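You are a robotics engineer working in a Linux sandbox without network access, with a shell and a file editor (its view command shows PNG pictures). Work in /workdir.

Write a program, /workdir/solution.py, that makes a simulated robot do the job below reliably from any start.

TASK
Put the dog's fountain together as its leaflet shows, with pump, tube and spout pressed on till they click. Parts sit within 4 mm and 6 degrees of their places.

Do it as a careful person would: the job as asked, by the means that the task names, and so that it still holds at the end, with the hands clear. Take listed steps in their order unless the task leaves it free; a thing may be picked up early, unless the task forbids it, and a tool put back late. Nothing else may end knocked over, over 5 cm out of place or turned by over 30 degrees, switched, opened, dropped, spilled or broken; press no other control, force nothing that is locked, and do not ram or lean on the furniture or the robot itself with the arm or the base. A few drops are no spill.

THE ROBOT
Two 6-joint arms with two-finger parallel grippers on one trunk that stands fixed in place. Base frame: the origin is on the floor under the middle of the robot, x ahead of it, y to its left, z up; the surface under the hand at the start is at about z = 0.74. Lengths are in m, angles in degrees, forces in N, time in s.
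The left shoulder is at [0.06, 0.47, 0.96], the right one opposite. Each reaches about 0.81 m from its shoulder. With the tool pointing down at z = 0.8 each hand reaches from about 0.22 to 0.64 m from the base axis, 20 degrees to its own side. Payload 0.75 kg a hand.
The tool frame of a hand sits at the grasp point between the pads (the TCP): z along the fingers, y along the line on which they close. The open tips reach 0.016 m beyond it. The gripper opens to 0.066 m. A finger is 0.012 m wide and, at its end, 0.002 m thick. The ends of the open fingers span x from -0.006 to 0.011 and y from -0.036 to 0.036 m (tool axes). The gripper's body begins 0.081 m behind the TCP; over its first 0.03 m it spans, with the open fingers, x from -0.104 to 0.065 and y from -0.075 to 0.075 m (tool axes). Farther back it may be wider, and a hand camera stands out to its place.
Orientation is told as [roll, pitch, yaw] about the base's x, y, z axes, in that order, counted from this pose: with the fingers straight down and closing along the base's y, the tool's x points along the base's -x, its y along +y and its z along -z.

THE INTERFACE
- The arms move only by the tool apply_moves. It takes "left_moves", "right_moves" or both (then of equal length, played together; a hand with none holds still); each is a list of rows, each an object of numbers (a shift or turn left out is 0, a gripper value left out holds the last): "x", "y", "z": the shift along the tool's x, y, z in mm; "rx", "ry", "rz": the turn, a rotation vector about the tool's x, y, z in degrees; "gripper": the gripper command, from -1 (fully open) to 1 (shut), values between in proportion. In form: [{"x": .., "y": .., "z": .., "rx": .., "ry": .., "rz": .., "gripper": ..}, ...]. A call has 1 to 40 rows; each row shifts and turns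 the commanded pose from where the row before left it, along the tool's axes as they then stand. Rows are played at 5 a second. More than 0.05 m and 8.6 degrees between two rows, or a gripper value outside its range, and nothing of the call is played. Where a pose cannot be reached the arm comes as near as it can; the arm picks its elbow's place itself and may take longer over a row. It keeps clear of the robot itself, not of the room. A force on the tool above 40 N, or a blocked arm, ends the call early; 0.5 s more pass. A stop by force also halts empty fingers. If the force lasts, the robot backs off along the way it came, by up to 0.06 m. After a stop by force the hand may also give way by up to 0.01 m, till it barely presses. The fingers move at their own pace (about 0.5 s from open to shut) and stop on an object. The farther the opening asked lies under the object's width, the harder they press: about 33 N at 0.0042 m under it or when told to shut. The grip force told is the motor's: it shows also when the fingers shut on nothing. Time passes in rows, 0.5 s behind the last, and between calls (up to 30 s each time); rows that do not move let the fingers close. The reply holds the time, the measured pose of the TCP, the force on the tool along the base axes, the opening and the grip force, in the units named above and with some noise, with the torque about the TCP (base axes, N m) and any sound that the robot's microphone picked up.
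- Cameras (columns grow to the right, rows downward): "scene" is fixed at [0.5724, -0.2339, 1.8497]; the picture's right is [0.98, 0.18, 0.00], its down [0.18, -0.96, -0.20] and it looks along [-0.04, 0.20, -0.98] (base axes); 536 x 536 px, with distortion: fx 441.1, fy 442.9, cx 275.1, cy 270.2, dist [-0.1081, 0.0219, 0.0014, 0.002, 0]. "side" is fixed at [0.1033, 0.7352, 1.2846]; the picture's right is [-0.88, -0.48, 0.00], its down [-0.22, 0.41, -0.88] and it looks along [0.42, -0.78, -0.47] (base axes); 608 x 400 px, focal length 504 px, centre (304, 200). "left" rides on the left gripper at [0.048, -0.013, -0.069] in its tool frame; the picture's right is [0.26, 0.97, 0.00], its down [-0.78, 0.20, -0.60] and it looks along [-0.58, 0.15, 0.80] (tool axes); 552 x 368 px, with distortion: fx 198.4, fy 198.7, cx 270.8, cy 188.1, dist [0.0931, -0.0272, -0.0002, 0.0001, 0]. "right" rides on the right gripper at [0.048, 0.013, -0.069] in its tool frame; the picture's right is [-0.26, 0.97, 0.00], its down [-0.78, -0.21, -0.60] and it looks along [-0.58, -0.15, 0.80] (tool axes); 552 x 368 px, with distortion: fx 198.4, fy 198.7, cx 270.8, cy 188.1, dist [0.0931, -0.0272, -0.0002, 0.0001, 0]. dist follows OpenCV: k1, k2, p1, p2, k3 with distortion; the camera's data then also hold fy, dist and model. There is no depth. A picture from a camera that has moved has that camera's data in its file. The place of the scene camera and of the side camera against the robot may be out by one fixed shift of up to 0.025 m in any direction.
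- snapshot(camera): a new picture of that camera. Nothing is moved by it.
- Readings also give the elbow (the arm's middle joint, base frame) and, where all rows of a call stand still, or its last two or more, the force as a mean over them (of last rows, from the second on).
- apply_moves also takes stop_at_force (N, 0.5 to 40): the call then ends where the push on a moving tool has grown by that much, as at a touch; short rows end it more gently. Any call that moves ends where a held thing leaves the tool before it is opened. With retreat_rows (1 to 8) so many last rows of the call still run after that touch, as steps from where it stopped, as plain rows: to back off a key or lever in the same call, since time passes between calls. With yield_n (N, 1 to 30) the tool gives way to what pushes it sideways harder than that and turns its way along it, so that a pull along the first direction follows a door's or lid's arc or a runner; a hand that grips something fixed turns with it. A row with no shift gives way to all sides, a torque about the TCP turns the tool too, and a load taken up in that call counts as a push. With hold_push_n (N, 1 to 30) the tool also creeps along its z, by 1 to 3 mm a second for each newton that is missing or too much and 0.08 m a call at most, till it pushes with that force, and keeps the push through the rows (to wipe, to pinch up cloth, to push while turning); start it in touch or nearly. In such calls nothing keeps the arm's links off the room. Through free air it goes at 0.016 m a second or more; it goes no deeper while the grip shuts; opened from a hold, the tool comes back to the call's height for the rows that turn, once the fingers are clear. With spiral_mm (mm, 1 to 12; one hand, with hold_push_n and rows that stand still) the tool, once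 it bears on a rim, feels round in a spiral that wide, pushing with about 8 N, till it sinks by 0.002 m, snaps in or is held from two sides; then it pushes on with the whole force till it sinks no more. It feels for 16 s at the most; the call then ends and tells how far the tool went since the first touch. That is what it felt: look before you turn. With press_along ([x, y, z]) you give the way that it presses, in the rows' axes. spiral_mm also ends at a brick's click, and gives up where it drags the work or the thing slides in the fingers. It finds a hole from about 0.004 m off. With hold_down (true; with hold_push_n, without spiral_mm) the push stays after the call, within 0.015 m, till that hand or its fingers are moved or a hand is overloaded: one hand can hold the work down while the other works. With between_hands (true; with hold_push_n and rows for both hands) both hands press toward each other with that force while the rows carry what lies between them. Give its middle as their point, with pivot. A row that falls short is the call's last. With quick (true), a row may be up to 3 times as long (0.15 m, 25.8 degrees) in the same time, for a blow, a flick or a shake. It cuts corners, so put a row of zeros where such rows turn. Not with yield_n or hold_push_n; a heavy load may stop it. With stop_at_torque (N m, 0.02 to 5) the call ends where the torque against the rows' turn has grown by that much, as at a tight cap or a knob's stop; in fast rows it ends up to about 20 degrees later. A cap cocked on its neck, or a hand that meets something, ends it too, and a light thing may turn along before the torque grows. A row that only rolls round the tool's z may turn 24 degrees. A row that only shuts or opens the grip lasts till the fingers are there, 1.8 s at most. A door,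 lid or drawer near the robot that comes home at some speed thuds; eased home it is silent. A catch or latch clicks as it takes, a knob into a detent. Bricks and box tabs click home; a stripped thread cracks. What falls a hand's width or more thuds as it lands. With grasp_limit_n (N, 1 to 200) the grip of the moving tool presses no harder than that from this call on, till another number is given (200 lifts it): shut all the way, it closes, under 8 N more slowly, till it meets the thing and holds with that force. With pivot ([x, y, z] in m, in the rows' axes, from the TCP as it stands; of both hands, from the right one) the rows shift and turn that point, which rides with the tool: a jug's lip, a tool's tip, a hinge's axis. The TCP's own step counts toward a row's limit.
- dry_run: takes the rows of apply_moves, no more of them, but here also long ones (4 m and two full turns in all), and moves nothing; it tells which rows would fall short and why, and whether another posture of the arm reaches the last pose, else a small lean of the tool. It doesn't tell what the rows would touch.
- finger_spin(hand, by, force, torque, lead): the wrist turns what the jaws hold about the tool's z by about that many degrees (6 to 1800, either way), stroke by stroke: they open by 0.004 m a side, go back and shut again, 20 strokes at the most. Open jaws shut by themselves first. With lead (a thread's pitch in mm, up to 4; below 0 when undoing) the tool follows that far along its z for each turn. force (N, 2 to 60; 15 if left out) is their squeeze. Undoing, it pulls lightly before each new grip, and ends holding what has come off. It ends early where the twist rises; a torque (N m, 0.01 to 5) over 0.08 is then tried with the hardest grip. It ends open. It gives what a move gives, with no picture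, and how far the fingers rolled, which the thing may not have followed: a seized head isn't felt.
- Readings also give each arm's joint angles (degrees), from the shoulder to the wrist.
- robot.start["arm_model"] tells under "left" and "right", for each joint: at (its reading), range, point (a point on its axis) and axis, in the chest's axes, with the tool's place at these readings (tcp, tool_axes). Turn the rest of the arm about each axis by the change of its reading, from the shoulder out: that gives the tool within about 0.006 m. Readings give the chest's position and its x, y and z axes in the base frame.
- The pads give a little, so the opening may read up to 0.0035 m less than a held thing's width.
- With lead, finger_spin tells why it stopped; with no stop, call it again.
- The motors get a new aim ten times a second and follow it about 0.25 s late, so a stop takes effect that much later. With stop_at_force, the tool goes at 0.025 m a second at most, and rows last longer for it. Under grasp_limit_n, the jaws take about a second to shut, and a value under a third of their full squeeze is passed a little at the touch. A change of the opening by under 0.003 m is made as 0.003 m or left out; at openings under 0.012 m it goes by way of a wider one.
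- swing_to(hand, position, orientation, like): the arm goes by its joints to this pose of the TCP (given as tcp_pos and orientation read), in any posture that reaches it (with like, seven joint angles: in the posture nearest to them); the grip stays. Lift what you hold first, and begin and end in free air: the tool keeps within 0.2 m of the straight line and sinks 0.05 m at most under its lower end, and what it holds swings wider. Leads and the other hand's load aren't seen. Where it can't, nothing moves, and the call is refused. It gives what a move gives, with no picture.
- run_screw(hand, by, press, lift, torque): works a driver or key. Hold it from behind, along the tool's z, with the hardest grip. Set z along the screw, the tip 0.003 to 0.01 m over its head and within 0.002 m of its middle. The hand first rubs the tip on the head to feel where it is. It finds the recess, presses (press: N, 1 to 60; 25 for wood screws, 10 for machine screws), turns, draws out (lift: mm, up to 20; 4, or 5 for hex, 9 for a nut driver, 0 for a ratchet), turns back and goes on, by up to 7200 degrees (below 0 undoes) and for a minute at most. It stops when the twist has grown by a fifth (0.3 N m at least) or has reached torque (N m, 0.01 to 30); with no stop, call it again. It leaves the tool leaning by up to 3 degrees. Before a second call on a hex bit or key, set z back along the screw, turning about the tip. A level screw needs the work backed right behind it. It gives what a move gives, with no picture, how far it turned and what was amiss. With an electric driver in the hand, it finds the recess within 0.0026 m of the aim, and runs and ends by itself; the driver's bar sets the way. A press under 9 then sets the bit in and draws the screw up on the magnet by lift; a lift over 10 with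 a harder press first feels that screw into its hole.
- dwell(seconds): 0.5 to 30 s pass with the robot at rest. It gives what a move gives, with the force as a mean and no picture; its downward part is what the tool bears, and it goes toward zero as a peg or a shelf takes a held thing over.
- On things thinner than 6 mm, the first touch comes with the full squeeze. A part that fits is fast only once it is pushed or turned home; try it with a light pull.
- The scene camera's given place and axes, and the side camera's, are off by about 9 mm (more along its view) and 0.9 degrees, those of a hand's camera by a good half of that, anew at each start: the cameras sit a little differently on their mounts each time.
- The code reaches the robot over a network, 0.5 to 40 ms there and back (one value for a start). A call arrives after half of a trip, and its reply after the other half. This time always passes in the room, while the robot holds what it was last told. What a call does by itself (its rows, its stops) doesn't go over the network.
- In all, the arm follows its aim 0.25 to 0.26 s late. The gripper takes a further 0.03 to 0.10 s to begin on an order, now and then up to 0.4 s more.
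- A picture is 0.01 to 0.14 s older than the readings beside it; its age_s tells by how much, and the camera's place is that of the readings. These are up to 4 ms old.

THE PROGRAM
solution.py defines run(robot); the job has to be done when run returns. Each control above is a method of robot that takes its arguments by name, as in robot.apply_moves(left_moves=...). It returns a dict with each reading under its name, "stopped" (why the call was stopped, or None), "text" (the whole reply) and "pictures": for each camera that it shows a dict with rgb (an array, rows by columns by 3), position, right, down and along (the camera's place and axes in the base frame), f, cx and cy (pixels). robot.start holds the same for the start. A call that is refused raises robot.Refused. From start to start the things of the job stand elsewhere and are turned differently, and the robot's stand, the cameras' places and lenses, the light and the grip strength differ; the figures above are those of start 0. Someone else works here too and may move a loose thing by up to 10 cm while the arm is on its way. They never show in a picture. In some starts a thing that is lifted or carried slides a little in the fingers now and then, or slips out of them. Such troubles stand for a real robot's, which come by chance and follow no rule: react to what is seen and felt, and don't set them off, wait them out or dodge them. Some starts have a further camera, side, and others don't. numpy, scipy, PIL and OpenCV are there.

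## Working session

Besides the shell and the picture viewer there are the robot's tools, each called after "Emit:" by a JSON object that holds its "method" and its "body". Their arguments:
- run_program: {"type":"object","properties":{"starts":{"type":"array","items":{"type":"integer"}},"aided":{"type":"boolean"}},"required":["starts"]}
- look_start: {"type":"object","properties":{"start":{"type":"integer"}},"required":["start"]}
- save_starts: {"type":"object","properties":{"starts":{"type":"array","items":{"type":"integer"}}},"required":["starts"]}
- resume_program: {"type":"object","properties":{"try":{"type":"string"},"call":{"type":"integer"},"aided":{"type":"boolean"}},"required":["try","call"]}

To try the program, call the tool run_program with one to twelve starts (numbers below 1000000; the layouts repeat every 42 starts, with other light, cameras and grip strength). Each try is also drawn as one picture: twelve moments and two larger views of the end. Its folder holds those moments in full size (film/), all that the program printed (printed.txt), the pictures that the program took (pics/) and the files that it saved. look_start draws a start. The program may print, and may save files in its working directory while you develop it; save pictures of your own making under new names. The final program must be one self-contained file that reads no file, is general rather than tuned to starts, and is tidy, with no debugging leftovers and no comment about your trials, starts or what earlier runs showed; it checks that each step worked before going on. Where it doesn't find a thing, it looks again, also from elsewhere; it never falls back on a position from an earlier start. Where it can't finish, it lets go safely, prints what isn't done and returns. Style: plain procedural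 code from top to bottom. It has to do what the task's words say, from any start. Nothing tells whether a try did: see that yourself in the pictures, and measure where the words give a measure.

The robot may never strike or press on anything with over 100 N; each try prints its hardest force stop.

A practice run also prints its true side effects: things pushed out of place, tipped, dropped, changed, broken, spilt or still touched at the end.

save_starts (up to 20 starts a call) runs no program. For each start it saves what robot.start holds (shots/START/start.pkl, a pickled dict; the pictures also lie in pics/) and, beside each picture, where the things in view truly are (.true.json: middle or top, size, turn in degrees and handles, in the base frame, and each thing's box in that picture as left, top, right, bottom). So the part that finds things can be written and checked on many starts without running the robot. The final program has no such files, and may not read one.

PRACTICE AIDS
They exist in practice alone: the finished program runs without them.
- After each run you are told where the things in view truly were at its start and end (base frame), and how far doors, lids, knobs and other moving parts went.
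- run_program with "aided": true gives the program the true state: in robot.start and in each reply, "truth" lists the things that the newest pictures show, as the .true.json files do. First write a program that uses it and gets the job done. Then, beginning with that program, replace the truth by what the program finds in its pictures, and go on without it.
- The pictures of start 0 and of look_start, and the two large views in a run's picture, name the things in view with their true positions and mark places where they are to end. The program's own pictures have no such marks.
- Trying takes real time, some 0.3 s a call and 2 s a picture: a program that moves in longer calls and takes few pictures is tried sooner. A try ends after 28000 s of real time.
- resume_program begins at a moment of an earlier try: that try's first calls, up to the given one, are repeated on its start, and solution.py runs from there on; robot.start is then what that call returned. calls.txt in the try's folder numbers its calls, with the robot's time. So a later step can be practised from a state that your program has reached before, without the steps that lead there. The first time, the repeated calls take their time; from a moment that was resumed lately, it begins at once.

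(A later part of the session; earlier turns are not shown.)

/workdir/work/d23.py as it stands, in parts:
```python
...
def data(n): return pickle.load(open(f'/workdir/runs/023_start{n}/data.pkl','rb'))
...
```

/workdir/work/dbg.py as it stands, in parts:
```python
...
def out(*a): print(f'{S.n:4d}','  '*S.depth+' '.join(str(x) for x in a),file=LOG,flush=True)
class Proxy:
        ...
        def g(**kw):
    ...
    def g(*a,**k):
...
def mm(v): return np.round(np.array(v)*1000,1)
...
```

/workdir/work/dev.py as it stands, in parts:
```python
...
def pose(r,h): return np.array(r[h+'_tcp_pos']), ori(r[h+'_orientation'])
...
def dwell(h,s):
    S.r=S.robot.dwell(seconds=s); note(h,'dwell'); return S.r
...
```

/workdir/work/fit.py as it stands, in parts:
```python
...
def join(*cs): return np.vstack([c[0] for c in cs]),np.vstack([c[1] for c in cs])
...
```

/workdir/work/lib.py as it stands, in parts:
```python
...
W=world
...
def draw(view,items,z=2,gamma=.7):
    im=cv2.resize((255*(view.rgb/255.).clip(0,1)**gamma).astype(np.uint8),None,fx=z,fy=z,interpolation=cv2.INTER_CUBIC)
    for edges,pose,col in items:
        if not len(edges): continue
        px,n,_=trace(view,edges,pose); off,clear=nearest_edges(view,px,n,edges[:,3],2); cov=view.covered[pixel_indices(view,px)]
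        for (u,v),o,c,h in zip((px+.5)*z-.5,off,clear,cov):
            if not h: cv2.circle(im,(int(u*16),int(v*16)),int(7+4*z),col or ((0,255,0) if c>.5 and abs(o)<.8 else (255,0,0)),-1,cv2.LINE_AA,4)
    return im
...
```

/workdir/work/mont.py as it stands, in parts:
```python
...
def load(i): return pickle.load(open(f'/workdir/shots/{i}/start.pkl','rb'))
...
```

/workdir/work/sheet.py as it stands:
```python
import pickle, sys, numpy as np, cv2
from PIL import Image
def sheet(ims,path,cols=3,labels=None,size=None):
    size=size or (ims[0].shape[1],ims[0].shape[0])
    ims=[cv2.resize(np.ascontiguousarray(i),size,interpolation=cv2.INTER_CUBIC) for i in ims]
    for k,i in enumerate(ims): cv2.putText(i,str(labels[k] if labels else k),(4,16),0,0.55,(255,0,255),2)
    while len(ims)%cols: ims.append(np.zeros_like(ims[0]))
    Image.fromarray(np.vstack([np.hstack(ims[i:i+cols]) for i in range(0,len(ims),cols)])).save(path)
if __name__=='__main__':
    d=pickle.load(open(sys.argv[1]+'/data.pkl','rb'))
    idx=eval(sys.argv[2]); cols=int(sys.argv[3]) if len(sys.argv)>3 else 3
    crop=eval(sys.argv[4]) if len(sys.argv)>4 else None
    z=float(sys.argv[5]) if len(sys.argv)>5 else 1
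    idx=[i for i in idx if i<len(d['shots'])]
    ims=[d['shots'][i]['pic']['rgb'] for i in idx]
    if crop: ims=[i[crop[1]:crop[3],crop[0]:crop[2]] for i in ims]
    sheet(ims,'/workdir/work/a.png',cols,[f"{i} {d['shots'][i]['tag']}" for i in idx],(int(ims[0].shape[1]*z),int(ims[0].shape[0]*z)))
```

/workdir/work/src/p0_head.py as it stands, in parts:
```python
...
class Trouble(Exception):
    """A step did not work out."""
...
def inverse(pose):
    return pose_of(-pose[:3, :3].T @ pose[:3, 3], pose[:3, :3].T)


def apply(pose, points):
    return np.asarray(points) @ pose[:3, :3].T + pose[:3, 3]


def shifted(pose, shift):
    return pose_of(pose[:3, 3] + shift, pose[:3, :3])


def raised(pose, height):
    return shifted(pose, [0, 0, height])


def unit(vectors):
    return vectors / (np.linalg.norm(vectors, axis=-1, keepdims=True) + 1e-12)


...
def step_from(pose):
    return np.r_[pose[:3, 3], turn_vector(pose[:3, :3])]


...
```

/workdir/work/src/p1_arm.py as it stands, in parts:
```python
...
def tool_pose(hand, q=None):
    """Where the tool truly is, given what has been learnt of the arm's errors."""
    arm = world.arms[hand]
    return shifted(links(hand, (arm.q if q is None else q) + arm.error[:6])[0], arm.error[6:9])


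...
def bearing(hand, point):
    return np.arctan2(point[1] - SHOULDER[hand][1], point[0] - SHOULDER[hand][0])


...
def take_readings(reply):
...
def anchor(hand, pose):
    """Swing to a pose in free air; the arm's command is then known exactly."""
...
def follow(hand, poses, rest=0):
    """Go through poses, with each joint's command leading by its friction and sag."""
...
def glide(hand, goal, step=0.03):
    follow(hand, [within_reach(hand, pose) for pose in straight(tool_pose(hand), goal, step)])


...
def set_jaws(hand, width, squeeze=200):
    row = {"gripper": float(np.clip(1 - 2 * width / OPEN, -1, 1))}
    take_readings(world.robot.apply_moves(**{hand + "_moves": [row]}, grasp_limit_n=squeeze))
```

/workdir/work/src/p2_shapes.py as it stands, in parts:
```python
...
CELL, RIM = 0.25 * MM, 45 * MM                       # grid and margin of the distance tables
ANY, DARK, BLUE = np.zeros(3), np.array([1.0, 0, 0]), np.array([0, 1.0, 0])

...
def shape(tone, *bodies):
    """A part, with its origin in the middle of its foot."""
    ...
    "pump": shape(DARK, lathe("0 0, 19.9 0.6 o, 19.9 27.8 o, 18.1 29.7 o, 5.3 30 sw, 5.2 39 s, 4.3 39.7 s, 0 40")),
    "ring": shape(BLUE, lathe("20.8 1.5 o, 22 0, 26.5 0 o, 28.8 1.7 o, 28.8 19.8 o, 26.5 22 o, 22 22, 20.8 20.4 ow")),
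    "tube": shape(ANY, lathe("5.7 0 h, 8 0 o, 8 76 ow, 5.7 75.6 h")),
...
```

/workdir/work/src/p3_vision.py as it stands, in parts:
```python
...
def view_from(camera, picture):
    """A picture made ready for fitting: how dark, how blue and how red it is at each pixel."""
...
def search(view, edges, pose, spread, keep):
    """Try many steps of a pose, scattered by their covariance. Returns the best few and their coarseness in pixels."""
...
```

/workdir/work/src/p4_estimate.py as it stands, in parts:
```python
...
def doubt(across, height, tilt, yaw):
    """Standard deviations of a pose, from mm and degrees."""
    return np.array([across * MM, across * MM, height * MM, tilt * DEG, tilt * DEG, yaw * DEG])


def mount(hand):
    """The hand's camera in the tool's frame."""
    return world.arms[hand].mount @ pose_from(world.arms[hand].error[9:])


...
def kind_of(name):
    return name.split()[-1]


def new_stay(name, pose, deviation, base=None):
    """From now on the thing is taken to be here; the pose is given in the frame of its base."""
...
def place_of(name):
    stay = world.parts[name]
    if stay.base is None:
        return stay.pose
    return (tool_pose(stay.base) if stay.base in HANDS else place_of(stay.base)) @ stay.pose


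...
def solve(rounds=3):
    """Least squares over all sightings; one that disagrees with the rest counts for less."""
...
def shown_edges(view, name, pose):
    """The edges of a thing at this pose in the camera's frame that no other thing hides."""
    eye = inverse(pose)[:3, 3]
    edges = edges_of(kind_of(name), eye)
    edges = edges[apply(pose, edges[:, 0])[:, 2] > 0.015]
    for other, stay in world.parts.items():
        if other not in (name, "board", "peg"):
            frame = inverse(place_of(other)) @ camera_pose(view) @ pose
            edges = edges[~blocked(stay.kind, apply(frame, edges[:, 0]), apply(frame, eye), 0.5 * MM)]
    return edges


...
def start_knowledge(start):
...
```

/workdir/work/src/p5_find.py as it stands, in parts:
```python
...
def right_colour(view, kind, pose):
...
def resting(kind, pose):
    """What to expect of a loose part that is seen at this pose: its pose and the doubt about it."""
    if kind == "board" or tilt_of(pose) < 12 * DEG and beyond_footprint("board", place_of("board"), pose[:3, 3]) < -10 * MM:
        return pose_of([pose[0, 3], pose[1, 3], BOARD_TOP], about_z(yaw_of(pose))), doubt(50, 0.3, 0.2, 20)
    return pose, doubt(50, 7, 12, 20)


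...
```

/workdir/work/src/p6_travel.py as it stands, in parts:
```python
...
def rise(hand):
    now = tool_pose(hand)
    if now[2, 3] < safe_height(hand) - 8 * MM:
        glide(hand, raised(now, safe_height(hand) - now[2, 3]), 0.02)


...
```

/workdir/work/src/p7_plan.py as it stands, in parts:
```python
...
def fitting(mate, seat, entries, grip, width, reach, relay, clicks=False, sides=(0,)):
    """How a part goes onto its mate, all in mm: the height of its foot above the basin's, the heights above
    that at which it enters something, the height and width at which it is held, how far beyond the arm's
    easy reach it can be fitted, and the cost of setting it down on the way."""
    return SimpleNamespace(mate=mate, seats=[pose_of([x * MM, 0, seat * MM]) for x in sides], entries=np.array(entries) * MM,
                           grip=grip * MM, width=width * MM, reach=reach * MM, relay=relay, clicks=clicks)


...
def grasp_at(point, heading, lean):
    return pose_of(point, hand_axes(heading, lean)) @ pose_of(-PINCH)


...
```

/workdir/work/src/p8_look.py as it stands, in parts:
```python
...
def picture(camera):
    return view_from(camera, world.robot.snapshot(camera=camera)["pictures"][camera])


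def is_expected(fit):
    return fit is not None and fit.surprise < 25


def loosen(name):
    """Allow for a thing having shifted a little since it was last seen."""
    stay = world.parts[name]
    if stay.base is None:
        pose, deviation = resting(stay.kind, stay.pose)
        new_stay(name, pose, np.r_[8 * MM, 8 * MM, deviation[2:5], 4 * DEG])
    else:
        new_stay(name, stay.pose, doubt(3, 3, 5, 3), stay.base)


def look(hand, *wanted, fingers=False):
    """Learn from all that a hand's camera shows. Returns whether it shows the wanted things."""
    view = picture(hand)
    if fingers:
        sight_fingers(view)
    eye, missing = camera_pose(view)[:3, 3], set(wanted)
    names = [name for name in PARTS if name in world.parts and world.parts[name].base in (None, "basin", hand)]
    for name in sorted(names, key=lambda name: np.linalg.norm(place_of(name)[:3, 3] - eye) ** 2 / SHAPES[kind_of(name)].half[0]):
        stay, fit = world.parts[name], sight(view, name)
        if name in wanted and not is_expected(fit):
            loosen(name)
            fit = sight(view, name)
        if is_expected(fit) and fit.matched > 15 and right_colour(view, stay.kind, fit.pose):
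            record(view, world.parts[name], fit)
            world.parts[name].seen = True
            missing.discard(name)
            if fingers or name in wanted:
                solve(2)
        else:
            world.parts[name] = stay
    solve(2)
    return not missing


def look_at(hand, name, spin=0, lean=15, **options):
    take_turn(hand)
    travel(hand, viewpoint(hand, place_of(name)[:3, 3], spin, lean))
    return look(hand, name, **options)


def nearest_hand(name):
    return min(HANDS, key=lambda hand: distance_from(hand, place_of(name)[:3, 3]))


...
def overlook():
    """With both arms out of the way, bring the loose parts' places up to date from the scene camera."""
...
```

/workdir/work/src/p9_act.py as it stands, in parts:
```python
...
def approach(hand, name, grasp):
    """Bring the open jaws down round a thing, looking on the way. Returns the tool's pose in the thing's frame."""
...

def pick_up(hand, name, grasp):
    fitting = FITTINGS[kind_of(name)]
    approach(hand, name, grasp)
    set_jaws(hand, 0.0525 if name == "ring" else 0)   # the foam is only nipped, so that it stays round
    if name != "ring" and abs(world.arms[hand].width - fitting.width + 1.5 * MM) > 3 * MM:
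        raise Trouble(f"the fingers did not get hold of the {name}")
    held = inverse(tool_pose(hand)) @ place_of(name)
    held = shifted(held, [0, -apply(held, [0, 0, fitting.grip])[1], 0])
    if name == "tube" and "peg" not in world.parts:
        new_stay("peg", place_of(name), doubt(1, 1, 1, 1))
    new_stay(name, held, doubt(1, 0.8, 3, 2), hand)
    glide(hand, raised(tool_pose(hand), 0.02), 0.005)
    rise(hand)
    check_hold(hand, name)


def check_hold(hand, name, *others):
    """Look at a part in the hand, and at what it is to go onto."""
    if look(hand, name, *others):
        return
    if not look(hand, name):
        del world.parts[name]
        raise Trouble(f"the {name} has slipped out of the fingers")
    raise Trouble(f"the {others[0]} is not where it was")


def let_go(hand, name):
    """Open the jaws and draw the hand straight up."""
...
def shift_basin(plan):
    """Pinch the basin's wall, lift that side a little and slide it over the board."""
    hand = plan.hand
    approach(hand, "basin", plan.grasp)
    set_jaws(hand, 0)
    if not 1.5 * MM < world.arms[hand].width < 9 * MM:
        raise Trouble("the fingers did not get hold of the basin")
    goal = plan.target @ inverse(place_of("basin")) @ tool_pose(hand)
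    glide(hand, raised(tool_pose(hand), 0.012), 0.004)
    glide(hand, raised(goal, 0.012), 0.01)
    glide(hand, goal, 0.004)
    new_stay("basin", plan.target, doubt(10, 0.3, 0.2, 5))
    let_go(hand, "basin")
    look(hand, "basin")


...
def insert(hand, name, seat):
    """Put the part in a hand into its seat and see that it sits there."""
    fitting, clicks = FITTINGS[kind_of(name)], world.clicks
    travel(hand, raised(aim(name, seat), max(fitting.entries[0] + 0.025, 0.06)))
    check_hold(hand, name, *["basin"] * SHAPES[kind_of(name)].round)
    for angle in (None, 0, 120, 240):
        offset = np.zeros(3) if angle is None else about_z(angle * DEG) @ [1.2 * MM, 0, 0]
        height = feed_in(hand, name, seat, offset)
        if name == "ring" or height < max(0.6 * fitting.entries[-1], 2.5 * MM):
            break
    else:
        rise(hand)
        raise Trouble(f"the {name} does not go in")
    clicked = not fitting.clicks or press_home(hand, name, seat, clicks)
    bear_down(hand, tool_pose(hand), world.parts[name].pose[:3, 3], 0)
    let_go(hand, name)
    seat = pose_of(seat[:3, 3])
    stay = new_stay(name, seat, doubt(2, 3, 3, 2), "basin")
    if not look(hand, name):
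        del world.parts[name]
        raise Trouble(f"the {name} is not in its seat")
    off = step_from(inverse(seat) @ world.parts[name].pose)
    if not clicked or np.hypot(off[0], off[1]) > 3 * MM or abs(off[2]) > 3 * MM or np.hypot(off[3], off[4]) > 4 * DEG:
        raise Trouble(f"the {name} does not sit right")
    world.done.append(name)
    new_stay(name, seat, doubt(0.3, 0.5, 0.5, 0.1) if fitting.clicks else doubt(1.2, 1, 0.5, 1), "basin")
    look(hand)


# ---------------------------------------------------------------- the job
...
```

```bash
cd /workdir/work; cat > show.py <<'E'
# usage: show.py RUN:idx,idx RUN:idx ... [cols] [zoom=1] ; draws the fits of logged pictures into a.png
from lib import *
def show(items,cols=3,size=(460,306),crop=None,fits=True):
    ims=[];lab=[]
    for run,idx in items:
        D=pickle.load(open(glob.glob(f'/workdir/runs/{run}')[0]+'/data.pkl','rb'))
        for i in idx:
            d=D[i]; W.arms={h:SimpleNamespace(q=np.zeros(6),width=d.get('w',{}).get(h,.066),mount=d.get('mount',np.eye(4)),error=np.zeros(15)) for h in HANDS}
            v=view_from(d['cam'] if 'mount' in d else 'scene',d['pic'])
            im=draw(v,[(f[5],f[1],None) for f in d['fits']] if fits else [],2)
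            if crop: im=im[2*crop[1]:2*crop[3],2*crop[0]:2*crop[2]]
            ims.append(im); lab.append(f"{run[-7:]} #{i} {d.get('tag','')}")
    sheet(ims,'/workdir/work/a.png',cols,lab,size)
if __name__=='__main__':
    items=[(a.split(':')[0],eval('['+a.split(':')[1]+']')) for a in sys.argv[1:] if ':' in a]
    kw=eval('dict('+','.join(a for a in sys.argv[1:] if '=' in a)+')'); show(items,**kw)
E
python3 show.py 024_start5:19,25,27,34 024_start10:29,30 cols=3
```

```text
(no output)
```

View /workdir/work/a.png

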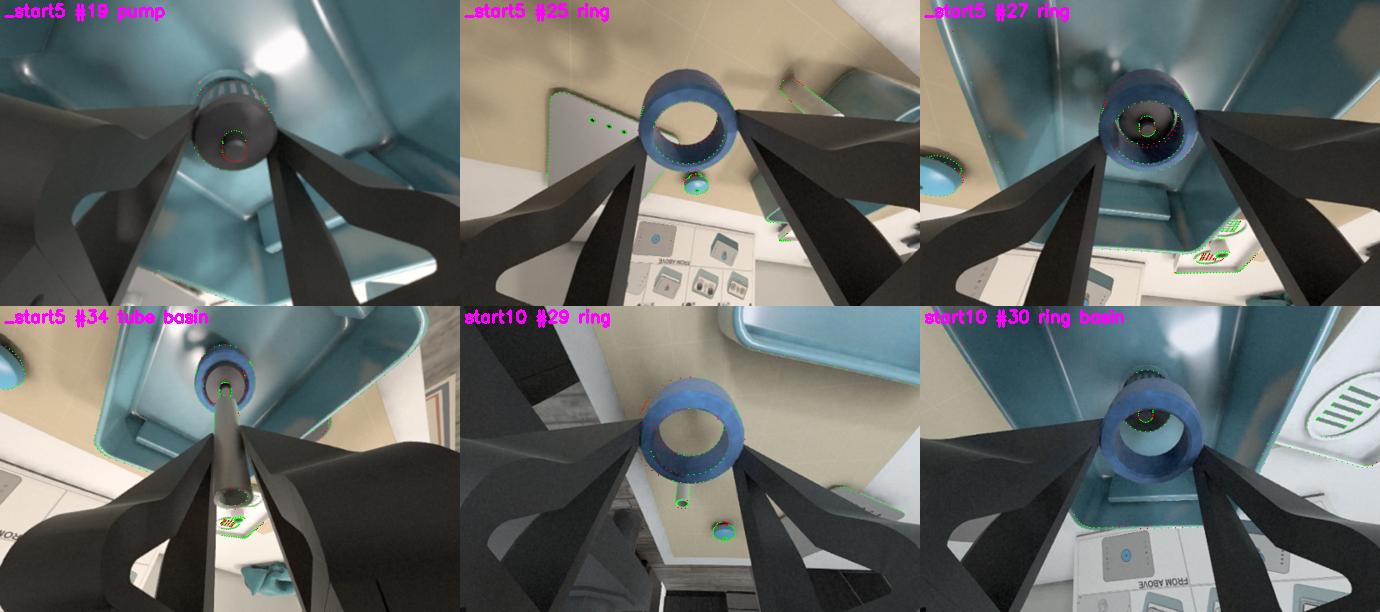

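```bash
cd /workdir/work; cat > ed.py <<'E'
def sub(f,*pairs):
    import glob
    p=glob.glob(f'/workdir/work/src/{f}*.py')[0] if len(f)<=3 else '/workdir/work/'+f
    s=open(p).read()
    for a,b in zip(pairs[::2],pairs[1::2]):
        assert s.count(a)==1,(f,s.count(a),a[:70])
        s=s.replace(a,b)
    open(p,'w').write(s)
def fn(f,name,new):
    "replace a whole top-level function"
    import glob,re
    p=glob.glob(f'/workdir/work/src/{f}*.py')[0]; s=open(p).read()
    m=re.search(r'^def '+name+r'\(.*?(?=^\S|\Z)',s,re.S|re.M); assert m,name
    s=s[:m.start()]+(new.strip('\n')+'\n\n\n' if new.strip() else '')+s[m.end():]
    open(p,'w').write(s.rstrip('\n')+'\n')
E
python3 - <<'E'
from ed import *
sub('p2','ANY, DARK, BLUE = np.zeros(3), np.array([1.0, 0, 0]), np.array([0, 1.0, 0])','ANY, DARK, BLUE, INDIGO = np.array([[0, 0, 0], [1, 0, 0], [0, 1, 0], [0, 0.8, 0.7]])',
 '"ring": shape(BLUE,','"ring": shape(INDIGO,')
sub('p4','''    edges = edges[apply(pose, edges[:, 0])[:, 2] > 0.015]
''','''    if name == "ring" and name in world.parts and (stay := world.parts[name]).base in HANDS:
        # Nipped by the jaws, the ring is an oval.
        outward = unit(edges[:, 0] * [1, 1, 0])
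        edges[:, 0] += outward * (1 - 2 * (outward @ stay.pose[1, :3])[:, None] ** 2) * (0.0565 - world.arms[stay.base].width) / 2
    edges = edges[apply(pose, edges[:, 0])[:, 2] > 0.015]
''')
sub('p8','''        if is_expected(fit) and fit.matched > 15 and right_colour(view, stay.kind, fit.pose):''','''        if is_expected(fit) and fit.matched > 15 and (stay.seen or stay.base or right_colour(view, stay.kind, fit.pose)):''',
'''    return not missing
''','''    world.view = view
    return not missing
''','doubt(3, 3, 5, 3), stay.base','doubt(3, 4, 7, 4), stay.base')
sub('p9','set_jaws(hand, 0.0525 if','set_jaws(hand, 0.0505 if',
'''    if name != "ring" and abs(world.arms[hand].width - fitting.width + 1.5 * MM) > 3 * MM:''','''    if not jaws_fit(hand, name):''',
'''def pick_up(''','''def jaws_fit(hand, name):
    return name == "ring" or abs(world.arms[hand].width + 1.2 * MM - FITTINGS[kind_of(name)].width) < 3 * MM


def pick_up(''',
'''    glide(hand, goal, 0.004)
    new_stay("basin", plan.target, doubt(10, 0.3, 0.2, 5))
''','''    lead = np.zeros(3)
    for _ in range(2):
        lead += (goal[:3, 3] - tool_pose(hand)[:3, 3]) * [0.9, 0.9, 0]
        follow(hand, [shifted(raised(goal, 0.012), lead)])
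    glide(hand, raised(tool_pose(hand), goal[2, 3] - tool_pose(hand)[2, 3]), 0.004)
    new_stay("basin", resting("basin", tool_pose(hand) @ inverse(goal) @ plan.target)[0], doubt(8, 0.3, 0.2, 5))
''',
'''    stay = new_stay(name, seat, doubt(2, 3, 3, 2), "basin")
    if not look(hand, name):
        del world.parts[name]
        raise Trouble(f"the {name} is not in its seat")
    off = step_from(inverse(seat) @ world.parts[name].pose)
    if not clicked or np.hypot(off[0], off[1]) > 3 * MM or abs(off[2]) > 3 * MM or np.hypot(off[3], off[4]) > 4 * DEG:
        raise Trouble(f"the {name} does not sit right")
    world.done.append(name)
    new_stay(name, seat, doubt(0.3, 0.5, 0.5, 0.1) if fitting.clicks else doubt(1.2, 1, 0.5, 1), "basin")
    look(hand)
''','''    new_stay(name, seat, doubt(2, 3, 3, 2), "basin")
    if not look(hand, name):
        del world.parts[name]
        raise Trouble(f"the {name} is not in its seat")
    stay = world.parts[name]
    off = step_from(inverse(seat) @ stay.pose)
    if not clicked or np.hypot(off[0], off[1]) > 3 * MM or abs(off[2]) > 4 * MM or np.hypot(off[3], off[4]) > 4.5 * DEG:
        raise Trouble(f"the {name} does not sit right")
    world.done.append(name)
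    stay.guess, stay.deviation = seat, doubt(0.3, 0.5, 0.5, 0.1) if fitting.clicks else doubt(1.2, 1, 0.5, 1)
    solve()
''')
fn('p9','check_hold','''
def check_hold(hand, name, *others):
    """Look at the part in a hand, and at what it is to go onto. The jaws tell whether a hard part is still there."""
    seen = look(hand, name, *others)
    stay = world.parts[name]
    if not jaws_fit(hand, name) or name == "ring" and not seen and not right_colour(world.view, name, inverse(mount(hand)) @ stay.pose):
        del world.parts[name]
        raise Trouble(f"the {name} has slipped out of the fingers")
    if not seen and others and not look(hand, *others):
        raise Trouble(f"the {others[0]} is not where it was")
''')
E
```

```text
(no output)
```

Emit:
{"method": "run_program", "body": {"starts": [5,10,11], "aided": true}}

```text
start 5: the program ran to its end; ended at 319 s after 253 calls; force stops 0; side effects: none; picture: runs/025_start5/film.png
truly, at the start (base frame, m): fountain basin middle [0.533, 0.062, 0.787], turned 10.0 degrees; foam ring middle [0.365, -0.211, 0.761], turned 69.0 degrees; filter tray middle [0.549, 0.272, 0.762], turned -155.0 degrees; carbon filter middle [0.348, 0.305, 0.757], turned -112.0 degrees; carbon filter middle [0.34, 0.163, 0.757], turned -122.0 degrees; drinking plate middle [0.547, -0.248, 0.762], turned 177.0 degrees; water pump middle [0.329, 0.401, 0.77], turned -76.0 degrees; riser tube middle [0.331, -0.092, 0.788], turned -89.0 degrees; spout cap middle [0.521, -0.105, 0.763], turned 155.0 degrees; beige work board middle [0.43, -0.005, 0.749], turned -89.0 degrees
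truly, at the end (base frame, m): fountain basin middle [0.356, 0.031, 0.787], turned 13.0 degrees; foam ring middle [0.371, -0.205, 0.761], turned 76.0 degrees; filter tray middle [0.549, 0.272, 0.762], turned -155.0 degrees; carbon filter middle [0.347, 0.305, 0.757], turned -112.0 degrees; carbon filter middle [0.339, 0.163, 0.757], turned -122.0 degrees; drinking plate middle [0.546, -0.248, 0.762], turned 177.0 degrees; water pump middle [0.356, 0.031, 0.776], turned -150.0 degrees; riser tube middle [0.331, -0.093, 0.788], turned -89.0 degrees; spout cap middle [0.52, -0.105, 0.763], turned 155.0 degrees; folded blue shorts middle [0.412, 0.745, 0.764], turned -89.0 degrees; folded grey shorts middle [0.404, 0.742, 0.748], turned -91.0 degrees
While fitting the pump: the pump is not where it was.
While fitting the ring: the ring has slipped out of the fingers.
While fitting the ring: the ring has slipped out of the fingers.
While fitting the ring: the ring has slipped out of the fingers.
While fitting the ring: the ring has slipped out of the fingers.
While fitting the ring: the ring has slipped out of the fingers.
While fitting the ring: the ring has slipped out of the fingers.
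While fitting the ring: the ring has slipped out of the fingers.
Not fitted: ring, tube, tray, first filter, second filter, plate, cap.

start 10: the program ran to its end; ended at 700 s after 573 calls; force stops 0; side effects: fountain spout is still touched; picture: runs/025_start10/film.png
truly, at the start (base frame, m): fountain basin middle [0.524, -0.013, 0.787], turned -9.0 degrees; foam ring middle [0.336, -0.025, 0.761], turned 73.0 degrees; filter tray middle [0.511, 0.251, 0.762], turned 142.0 degrees; carbon filter middle [0.289, 0.338, 0.757], turned -35.0 degrees; carbon filter middle [0.33, 0.241, 0.757], turned -96.0 degrees; drinking plate middle [0.552, -0.308, 0.762], turned 60.0 degrees; water pump middle [0.304, 0.151, 0.77], turned 107.0 degrees; riser tube middle [0.321, -0.125, 0.788], turned -90.0 degrees; spout cap middle [0.383, -0.304, 0.763], turned -16.0 degrees; beige work board middle [0.421, -0.04, 0.749], turned -90.0 degrees
truly, at the end (base frame, m): fountain basin middle [0.363, 0.032, 0.787], turned -24.0 degrees; foam ring middle [0.363, 0.031, 0.772], turned 47.0 degrees; filter tray middle [0.363, 0.03, 0.808], turned 156.0 degrees; carbon filter middle [0.415, 0.007, 0.807], turned -72.0 degrees; carbon filter middle [0.313, 0.053, 0.807], turned -110.0 degrees; drinking plate middle [0.363, 0.032, 0.83], turned 156.0 degrees; water pump middle [0.363, 0.032, 0.776], turned 122.0 degrees; riser tube middle [0.363, 0.032, 0.824], turned -54.0 degrees; spout cap middle [0.285, -0.572, 0.968], turned -70.0 degrees
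While fitting the cap: the basin is not where it was.
While fitting the cap: the basin is not where it was.
While fitting the cap: the basin is not where it was.
While fitting the cap: the basin is not where it was.
While fitting the cap: the basin is not where it was.
While fitting the cap: the basin is not where it was.
While fitting the cap: the basin is not where it was.
Not fitted: cap.

start 11: the program ran to its end; ended at 727 s after 417 calls; force stops 0; side effects: none; picture: runs/025_start11/film.png
truly, at the start (base frame, m): fountain basin middle [0.501, 0.025, 0.787], turned -14.0 degrees; foam ring middle [0.295, 0.035, 0.761], turned -114.0 degrees; filter tray middle [0.499, 0.282, 0.762], turned -173.0 degrees; carbon filter middle [0.34, 0.408, 0.757], turned -171.0 degrees; carbon filter middle [0.298, 0.286, 0.757], turned 13.0 degrees; drinking plate middle [0.518, -0.243, 0.762], turned -15.0 degrees; water pump middle [0.342, 0.143, 0.77], turned 150.0 degrees; riser tube middle [0.322, -0.048, 0.788], turned -91.0 degrees; spout cap middle [0.327, -0.211, 0.763], turned 20.0 degrees; beige work board middle [0.423, 0.036, 0.749], turned -91.0 degrees
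truly, at the end (base frame, m): fountain basin middle [0.489, 0.078, 0.787], turned -15.0 degrees; foam ring middle [0.504, 0.073, 0.785], turned -94.0 degrees; filter tray middle [0.499, 0.282, 0.762], turned -173.0 degrees; carbon filter middle [0.34, 0.408, 0.757], turned -171.0 degrees; carbon filter middle [0.298, 0.286, 0.757], turned 13.0 degrees; drinking plate middle [0.518, -0.243, 0.762], turned -15.0 degrees; water pump middle [0.489, 0.078, 0.776], turned 156.0 degrees; riser tube middle [0.322, -0.048, 0.788], turned -91.0 degrees; spout cap middle [0.327, -0.211, 0.763], turned 20.0 degrees; folded blue shorts middle [0.412, 0.745, 0.764], turned -89.0 degrees; folded grey shorts middle [0.404, 0.742, 0.748], turned -91.0 degrees
While fitting the ring: the ring is not where it was.
While fitting the ring: the ring does not sit right.
While fitting the ring: the ring is not in its seat.
While fitting the ring: the ring is not in sight.
While fitting the ring: the ring is not in sight.
While fitting the ring: the ring is not in sight.
While fitting the ring: the ring is not in sight.
Not fitted: ring, tube, tray, first filter, second filter, plate, cap.
```

```bash
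cd /workdir/work; grep -A13 "advance ring" ../runs/025_start5/log.txt | grep -v "^--" | head -22 | cut -c1-200; echo;  sed -n '/advance ring/,/advance cap/p' ../runs/025_start10/log.txt | grep -v "look #.*T\[[0-9 -]*\. " | cut -c1-190; tail -n1 ../runs/025*/log.txt
```

```text
 104 advance ring t=150 cpu=16
 104   pick_up right ring lean 5 at [ 365.9 -217.9  749.7]
 108     look #26 r ok  pl ring:0.87/87/1[-0.2 -0.1 -0.2] ba tr ca T[ 365. -211.  761.] t0
 111     look #27 r ok  ring:0.86/87/0[ 0.1 -0.2 -0.2] pl ba ca T[ 365. -211.  761.] t0
 116     !! stopped in row 1 (right hand): the held thing left the tool; the commanded pose is now the measured one
 119     look #28 r MISSING  pl ba tr ca tu | in[ 0.2  0.2 15.8] t0.8 T[ 363. -211.  761.] t0
 119 >> While fitting the ring: the ring has slipped out of the fingers.
 121 find ring scene 0.90 [ 364.8 -218.6  750. ] t0 T[ 363. -211.  761.] t0
 123 look #30 r ok  pl ring:0.78/78/0[ 0.1  0.1 -0.2] ca tu T[ 363. -211.  761.] t0
 123 advance ring t=173 cpu=18
 123   pick_up right ring lean 5 at [ 364.5 -217.9  750. ]
 127     look #31 r ok  pl ring:0.86/89/1[ 0.2  0.2 -0.5] ba tr ca T[ 363. -211.  761.] t0
 129     look #32 r ok  ring:0.84/86/0[ 0.2  0.1 -0.6] pl ba ca T[ 363. -211.  761.] t0
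 137     !! stopped in row 1 (right hand): the held thing left the tool; the commanded pose is now the measured one
 140     look #33 r MISSING  pl ca tu | in[ 0.7  0.6 15.9] t1.7 T[ 364. -210.  761.] t0
 140 >> While fitting the ring: the ring has slipped out of the fingers.
 142 find ring scene 0.90 [ 365.7 -218.   750. ] t0 T[ 364. -210.  761.] t0
 144 look #35 r ok  pl ring:0.81/81/0[ 0.1  0.1 -0.2] ca tu T[ 364. -210.  761.] t0
 144 advance ring t=197 cpu=20
 144   pick_up right ring lean 5 at [ 365.3 -217.5  750. ]
 148     look #36 r ok  pl ring:0.86/87/1[ 0.3  0.2 -0.3] ba tr ca T[ 364. -210.  761.] t0
 152     look #37 r ok  ring:0.82/84/0[ 0.2  0.1 -0.3] pl ba ca T[ 364. -210.  761.] t0

 109 advance ring t=188 cpu=50
 109   pick_up left ring lean 10 at [335.7 -23.5 750.1]
 124     !! stopped in row 1 (left hand): the held thing left the tool; the commanded pose is now the measured one
 127   pick_up w=50.6
 127   insert left ring d=0.592
 133     look #32 l MISSING  ba tr | in[-1.1  0.3 13.2] t2.2 T[ 4.5 -4.4] z53 t9
 142     settle True [ 0.  -0.4  1.8] yaw -0.1 ang 0.2
 153     sink [ 1.8 -1.2 -1.5] F[-8.2  8.9  8.6]
 160 advance tube t=241 cpu=53
 160   pick_up left tube lean 20 at [ 320.6 -123.7  750. ]
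 190     settle False [ 0.3 -0.8  0.7] yaw -0.0 ang 1.0
 194   pick_up w=13.9
 194   insert left tube d=0.592
 199     look #39 l ok  ba tr ri pu pl tube:0.83/34/0[ 0.1 -0.  -0.2] | in[-0.1 -0.3 42.8] t1.2 T[-0.9 -2.7] z59 t1
 208     settle True [ 0.1 -0.   1.1] yaw 0.2 ang 0.2
 217     sink [ 1.5 -1.5  0.3] F[-8.8  9.7  9. ]
 222       ** heard: snap
 222     press_home True [ 0.  -0.8 -0.9] F[ 2.6 -2.4 19. ] cmd 21
 228 advance tray t=310 cpu=56
 228   shift_basin left [480.2  53.5] -> [360.2  33.5] r0
 255   shift_basin missed by [2.1 3.3]
 258 advance tray t=344 cpu=57
 260   pick_up left tray lean -0 at [511.2 252.6 749.5]
 283     settle False [-0.6 -1.2 -0.4] yaw 0.1 ang 0.2
 287   pick_up w=28.9
 287   insert left tray d=0.531
 290     look #50 l ok  tray:0.73/177/1[0.1 0.2 0.2] | in[-0.7  0.1 19. ] t1.2 T[3.1 0.3] z144 t1 y0
 292     look #51 l ok  tray:0.73/175/0[0.  0.1 0.1] | in[-0.7  0.2 18.9] t1.0 T[-0.3  3.1] z121 t1 y0
 303     settle True [-0.2  0.4  0.9] yaw -0.1 ang 1.5
 321     settle True [ 1.1 -0.7  1.8] yaw -0.0 ang 0.5
 333     sink [ 0.6 -1.6 -0.5] F[-4.4  7.3  7.2]
 337     look #52 l ok  tray:0.86/208/1[ 0.1 -0.  -0.2] ba pl tu | off[-1.3  0.6 45.2] t0.2 T[ 1.7 -1.4] z46 t0 y0
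 340 advance first filter t=426 cpu=60
 340   pick_up left first filter lean -0 at [330.4 243.  750.1]
 368     settle False [ 0.4 -1.1  0.5] yaw -0.2 ang 0.6
 372   pick_up w=49.8
 372   insert left first filter d=0.531
 377     look #58 l ok  tr ba firs:0.84/56/0[ 0.1 -0.  -0.1] pl tu | in[ 0.8 -0.6 13.9] t0.8 T[-54.9   2.9] z64 t1
 388     settle True [ 0.2 -0.4  0.8] yaw -0.0 ang 0.2
 394     sink [ 1.2 -0.7 -0.1] F[-6.6 11.9 10.8]
 398     look #59 l ok  tr ba firs:0.76/56/1[ 0.1 -0.1 -0.4] pl tu | off[54.6  1.1 51. ] t1.1 T[-54.2  -1.2] z50 t0
 401 advance second filter t=488 cpu=63
 401   pick_up left second filter lean 5 at [289.7 340.2 750. ]
 418     settle False [ 1.4 -4.4 -0.6] yaw -0.2 ang 1.0
 431     settle False [ 0.2 -3.7 -1.1] yaw 0.0 ang 0.3
 444     settle False [ 0.3 -2.8 -0. ] yaw 0.3 ang 0.8
 448   pick_up w=50.1
 448   insert left second filter d=0.531
 453     look #65 l ok  tr ba seco:0.75/49/0[-0.1  0.1  0.4] pl tu | in[ 1.2 -0.8 13. ] t0.7 T[58.8  3.2] z71 t1 T[-54.2  -1.2] z50 t0
 465     settle False [0.3 0.3 1.3] yaw -0.0 ang 0.5
 470     sink [ 0.8 -1.1 -0.6] F[-7.6  9.4  6.3]
 474     look #66 l ok  tr ba seco:0.83/63/1[ 0.2 -0.2 -0.6] pl tu | off[-57.9   1.1  51.4] t0.6 T[57.7 -1.7] z50 t0 T[-54.2  -1.2] z50 t0
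 477 advance plate t=566 cpu=65
 479   pick_up right plate lean 5 at [ 550.6 -307.2  749.8]
 492   pick_up w=31.1
 492   insert right plate d=0.587
 495     look #72 r ok  plat:0.51/70/2[ 0.4 -0.1 -0.1] | in[-0.1  0.1 21.9] t0.5 T[-2.7 -1.2] z130 t0 y1
 497     look #73 r ok  plat:0.54/74/0[ 0.2 -0.  -0.1] | in[ 0.1  0.1 22. ] t0.4 T[-1.4 -1.7] z116 t0 y0
 502     settle True [-0.3 -0.1 -0.4] yaw 0.0 ang 0.3
 509     settle True [1.  0.9 1.1] yaw -0.1 ang 0.6
 514     sink [ 0.6  0.4 -0.4] F[ -7.4 -12.   11.3]
 520 advance cap t=614 cpu=67
==> ../runs/025_start10/log.txt <==
 573 end t=700 real=832 cpu=72

==> ../runs/025_start11/log.txt <==
 417 end t=727 real=867 cpu=198

==> ../runs/025_start5/log.txt <==
 253 end t=319 real=338 cpu=31
```

```bash
cd /workdir/work; sed -n '/advance ring/,$p' ../runs/025_start11/log.txt | head -42 | cut -c1-190
```

```text
  94 advance ring t=135 cpu=17
  94   pick_up left ring lean 10 at [292.9  32.4 749.8]
  98     look #22 l ok  ring:0.84/86/2[ 0.2 -0.2 -0.7] pl pu tu ca T[304.  49. 761.] t0
 100     look #23 l MISSING  pl tu ca
 100 >> While fitting the ring: the ring is not where it was.
 103 find ring scene 0.84 [326.   82.9 750. ] t0 T[328.  88. 761.] t0
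 105 look #25 l ok  ba tr ring:0.87/86/1[ 0.  -0.1 -0.2] pl pu T[328.  88. 761.] t0
 105 advance ring t=153 cpu=19
 105   pick_up left ring lean 10 at [324.6  82.2 750. ]
 109     look #26 l ok  ba ring:0.88/89/6[ 0.6  0.4 -0.8] tr pl T[328.  88. 761.] t0
 112     look #27 l ok  ring:0.79/81/1[0.2 0.1 0.1] ba pl T[328.  88. 761.] t0
 118     !! stopped in row 1 (left hand): the held thing left the tool; the commanded pose is now the measured one
 121     look #28 l MISSING  ba tr pl tu | in[ 0.  -0.  15.7] t3.1 T[334.  77. 878.] t4
 121   pick_up w=50.3
 121   insert left ring d=0.584
 124     look #29 l MISSING  basi:0.61/63/1[-0.6  0.1  0.2] tr pu | in[ 0.  -0.  15.7] t1.6 T[ 6.8 -2.3] z80 t2 T[489.  78. 787.] t0
 125     look #30 l ok  basi:0.63/64/2[-0.3  0.1  1.3] tr pu T[489.  78. 787.] t0
 127     look #31 l MISSING  ba tr pu | in[ 0.  -0.  15.7] t1.7 T[ 5.9 -2.6] z54 t2
 139     settle False [-0.1 -0.7  0.9] yaw 0.2 ang 0.5
 150     sink [ 2.1 -0.7  6.8] F[-1.8  2.2 11.2]
 154     look #32 l ok  ba tr ring:0.66/56/40[-0.4  0.2  2.1] ring:0.74/62/21[-1.3  0.3  3.4] | off[-1.6  0.3 23.2] t18.3 T[ 3.2 -0.2] z14 t20
 154 >> While fitting the ring: the ring does not sit right.
 157 advance ring t=204 cpu=22
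 157   pick_up left ring lean 25 at [487.5  70.5 773.9]
 161     look #34 l ok  ba tr ring:0.77/65/2[-0.6  0.4  1.6] pu | off[-1.1  0.2 24.3] t18.3 T[ 3.2 -0.2] z14 t20
 170     look #35 l ok  ba tr ring:0.74/60/2[-0.7  0.3  1.3] | off[-0.7  0.1 24.9] t18.5 T[ 3.2 -0.2] z14 t20
 182     !! stopped in row 5 (left hand): the held thing left the tool; the commanded pose is now the measured one
 185     look #36 l MISSING  ba tr pl | in[-0.8  0.1 16.4] t15.1 T[14.6 -4.4] z2 t44
 185   pick_up w=50.3
 185   insert left ring d=0.584
 188     look #37 l MISSING  basi:0.79/81/0[-0.  -0.  -0.5] ring:0.54/14/22[-0.9 -1.5 14.8] tr pl | in[-0.8  0.1 16.4] t0.7 T[14.6 -4.4] z2 t44 T[489.  78. 787.] t0
 189     look #38 l ok  basi:0.78/81/0[-0.   0.1  0.1] tr pl T[489.  78. 787.] t0
 191     look #39 l MISSING  ba tr | in[-0.8  0.1 16.4] t0.7 T[14.6 -4.4] z2 t44
 199     settle True [-0.  -0.1  0.7] yaw 0.1 ang 0.7
 204     sink [ 0.9 -1.4 21.7] F[-11.4  10.4  11.7]
 208     look #40 l MISSING  ba tr pl | off[ 0.  0. 11.] t0.0 T[15.8 -0.9] z3 t44
 208 >> While fitting the ring: the ring is not in its seat.
 210 find ring scene 0.46 [576.7  -3.7 748.7] t0 T[15.8 -0.9] z3 t44
 212 look #42 r MISSING  basi:0.74/81/26 pl T[15.8 -0.9] z3 t44
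 214 look #43 r MISSING  ba tr T[15.8 -0.9] z3 t44
 216 find ring scene 0.52 [611.   94.8 744. ] t24 T[15.8 -0.9] z3 t44
 218 look #45 l MISSING  ba tr T[15.8 -0.9] z3 t44
```

```bash
cd /workdir/work
cat > ../solution.py <<'E'
import sys; sys.path.insert(0,'/workdir/work')
import dbg
from dbg import *
def run(robot):
    R=W.robot=Proxy(robot); start_knowledge(robot.start); g=SimpleNamespace(**G)
    for h in HANDS: anchor(h,raised(tool_pose(h),0.01))
    g.overlook(); h=nearest_hand('ring'); big='tray' if h=='left' else 'plate'
    for spin,lean in ((0,15),(70,0),(-45,30)): g.look_at(h,big,spin,lean,fingers=True)
    def ring():
        t=[t for t in S.truth if 'ring' in t['name']]; return (t[0]['foot_top_z'],t[0]['tilt'],t[0]['size']) if t else None
    def jaws(w,f):
        o=R.apply_moves(**{h+'_moves':[{'gripper':1-2*w/OPEN}]},grasp_limit_n=f); take_readings(o); out('jaws',w,f,o[h+'_gripper_width'],o[h+'_grip_force'],o['time_s'])
    try:
      for w,f,z,dw in ((.0505,200,15,0),(.0505,200,15,2),(.047,200,15,0),(0,1,15,0),(.0505,200,19,0),(0,2,19,0),(.0505,200,12,0)):
        g.look_at(h,'ring',0,10)
        P=place_of('ring'); grasp=inverse(P)@grasp_at(P[:3,3]+[0,0,z*MM],bearing(h,P[:3,3]),8*DEG)
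        g.approach(h,'ring',grasp); out('=====',w,f,z,dw); jaws(w,f)
        if dw: o=R.dwell(seconds=dw); out(o[h+'_gripper_width'],o[h+'_grip_force'])
        picture(h); S.cur['tag']='grip'; out(ring()); T=tool_pose(h)
        glide(h,raised(T,0.02),0.005); picture(h); S.cur['tag']='lift'; out(ring(),mm(tool_pose(h)[2,3]-T[2,3]),W.arms[h].width)
        o=R.dwell(seconds=10); picture(h); out(ring(),o[h+'_gripper_width'],o[h+'_grip_force'])
        glide(h,raised(T,0.002),0.005); set_jaws(h,OPEN); rise(h); loosen('ring')
    finally: pickle.dump(S.shots,open('data.pkl','wb'))
E
```

```text
(no output)
```

Emit:
{"method": "run_program", "body": {"starts": [5,10], "aided": true}}

```text
start 5: the program crashed; ended at 183 s after 133 calls; force stops 0; side effects: fountain foam is still touched; fountain foam does not stay where it was left; picture: runs/026_start5/film.png
truly, at the start (base frame, m): fountain basin middle [0.533, 0.062, 0.787], turned 10.0 degrees; foam ring middle [0.365, -0.211, 0.761], turned 69.0 degrees; filter tray middle [0.549, 0.272, 0.762], turned -155.0 degrees; carbon filter middle [0.348, 0.305, 0.757], turned -112.0 degrees; carbon filter middle [0.34, 0.163, 0.757], turned -122.0 degrees; drinking plate middle [0.547, -0.248, 0.762], turned 177.0 degrees; water pump middle [0.329, 0.401, 0.77], turned -76.0 degrees; riser tube middle [0.331, -0.092, 0.788], turned -89.0 degrees; spout cap middle [0.521, -0.105, 0.763], turned 155.0 degrees; beige work board middle [0.43, -0.005, 0.749], turned -89.0 degrees
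truly, at the end (base frame, m): fountain basin middle [0.533, 0.062, 0.787], turned 10.0 degrees; foam ring middle [0.369, -0.204, 0.805], turned 71.0 degrees; filter tray middle [0.549, 0.272, 0.762], turned -155.0 degrees; carbon filter middle [0.348, 0.305, 0.757], turned -112.0 degrees; carbon filter middle [0.34, 0.163, 0.757], turned -122.0 degrees; drinking plate middle [0.547, -0.248, 0.762], turned 177.0 degrees; water pump middle [0.329, 0.401, 0.77], turned -76.0 degrees; riser tube middle [0.331, -0.092, 0.788], turned -89.0 degrees; spout cap middle [0.521, -0.105, 0.763], turned 155.0 degrees; beige work board middle [0.43, -0.005, 0.749], turned -89.0 degrees; folded blue shorts middle [0.412, 0.745, 0.764], turned -89.0 degrees; folded grey shorts middle [0.404, 0.742, 0.748], turned -91.0 degrees
Traceback (most recent call last):
  File "solution.py", line 17, in run
    g.approach(h,'ring',grasp); out('=====',w,f,z,dw); jaws(w,f)
    ~~~~~~~~~~^^^^^^^^^^^^^^^^
  File "/workdir/work/src/p9_act.py", line 13, in approach
    raise Trouble(f"the {name} is not where it was")
lib.Trouble: the ring is not where it was

start 10: the program crashed; ended at 9 s after 5 calls; force stops 0; side effects: none; picture: runs/026_start10/film.png
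truly, at the start (base frame, m): fountain basin middle [0.524, -0.013, 0.787], turned -9.0 degrees; foam ring middle [0.336, -0.025, 0.761], turned 73.0 degrees; filter tray middle [0.511, 0.251, 0.762], turned 142.0 degrees; carbon filter middle [0.289, 0.338, 0.757], turned -35.0 degrees; carbon filter middle [0.33, 0.241, 0.757], turned -96.0 degrees; drinking plate middle [0.552, -0.308, 0.762], turned 60.0 degrees; water pump middle [0.304, 0.151, 0.77], turned 107.0 degrees; riser tube middle [0.321, -0.125, 0.788], turned -90.0 degrees; spout cap middle [0.383, -0.304, 0.763], turned -16.0 degrees; beige work board middle [0.421, -0.04, 0.749], turned -90.0 degrees
truly, at the end (base frame, m): fountain basin middle [0.524, -0.013, 0.787], turned -9.0 degrees; foam ring middle [0.336, -0.025, 0.761], turned 73.0 degrees; filter tray middle [0.511, 0.251, 0.762], turned 142.0 degrees; carbon filter middle [0.289, 0.338, 0.757], turned -35.0 degrees; carbon filter middle [0.33, 0.241, 0.757], turned -96.0 degrees; drinking plate middle [0.552, -0.308, 0.762], turned 60.0 degrees; water pump middle [0.304, 0.151, 0.77], turned 107.0 degrees; riser tube middle [0.321, -0.125, 0.788], turned -90.0 degrees; spout cap middle [0.383, -0.304, 0.763], turned -16.0 degrees; folded blue shorts middle [0.412, 0.695, 0.764], turned -89.0 degrees; folded grey shorts middle [0.404, 0.692, 0.748], turned -91.0 degrees
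Traceback (most recent call last):
  File "solution.py", line 8, in run
    for spin,lean in ((0,15),(70,0),(-45,30)): g.look_at(h,big,spin,lean,fingers=True)
                                               ~~~~~~~~~^^^^^^^^^^^^^^^^^^^^^^^^^^^^^^
  File "/workdir/work/src/p8_look.py", line 48, in look_at
    travel(hand, viewpoint(hand, place_of(name)[:3, 3], spin, lean))
                                 ~~~~~~~~^^^^^^
  File "/workdir/work/src/p4_estimate.py", line 46, in place_of
    stay = world.parts[name]
           ~~~~~~~~~~~^^^^^^
KeyError: 'plate'
```

```bash
cd /workdir/work; for n in 5 10; do grep -v "look #\|settle" ../runs/026_start$n/log.txt | cut -c1-110; done
```

```text
  26 ===== 0.0505 200 15 0
  27 !! stopped in row 1 (right hand): the held thing left the tool; the commanded pose is now the measured on
  27 jaws 0.0505 200 0.0511 1.0 44.0
  28 ([0.75, 0.772], 0, [0.058, 0.055, 0.022])
  30 ([0.764, 0.787], 1, [0.058, 0.055, 0.022]) 15.5 0.0507
  32 ([0.766, 0.789], 1, [0.058, 0.055, 0.022]) 0.0506 0.8
  50 ===== 0.0505 200 15 2
  51 !! stopped in row 1 (right hand): the held thing left the tool; the commanded pose is now the measured on
  51 jaws 0.0505 200 0.0519 0.8 74.7
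  52 0.0506 0.2
  53 ([0.75, 0.772], 0, [0.058, 0.055, 0.022])
  55 ([0.766, 0.788], 0, [0.058, 0.055, 0.022]) 15.7 0.0506
  57 ([0.768, 0.79], 0, [0.058, 0.055, 0.022]) 0.0506 0.4
  83 ===== 0.047 200 15 0
  84 jaws 0.047 200 0.0464 6.5 114.1
  85 ([0.75, 0.773], 1, [0.058, 0.055, 0.022])
  86 !! stopped in row 1 (right hand): the held thing left the tool; the commanded pose is now the measured on
  88 ([0.75, 0.772], 0, [0.058, 0.055, 0.022]) 34.9 0.048
  90 ([0.75, 0.772], 0, [0.058, 0.055, 0.022]) 0.048 0.0
 117 ===== 0 1 15 0
 118 jaws 0 1 0.0544 0.9 155.5
 119 ([0.75, 0.772], 0, [0.058, 0.055, 0.022])
 120 !! stopped in row 4 (right hand): the held thing left the tool; the commanded pose is now the measured on
 122 ([0.75, 0.772], 0, [0.058, 0.055, 0.022]) 36.8 0.0141
 124 ([0.75, 0.772], 0, [0.058, 0.055, 0.022]) 0.0 2.7
   5 find plate scene NONE
```

```bash
cd /workdir/work; python3 - <<'E'
from show import *
D=pickle.load(open('../runs/026_start5/data.pkl','rb'))
idx=[i for i,d in enumerate(D) if d.get('tag') in('grip','lift')]
show([('026_start5',idx)],4,(340,300),(150,40,390,250),False)
E
```

```text
(no output)
```

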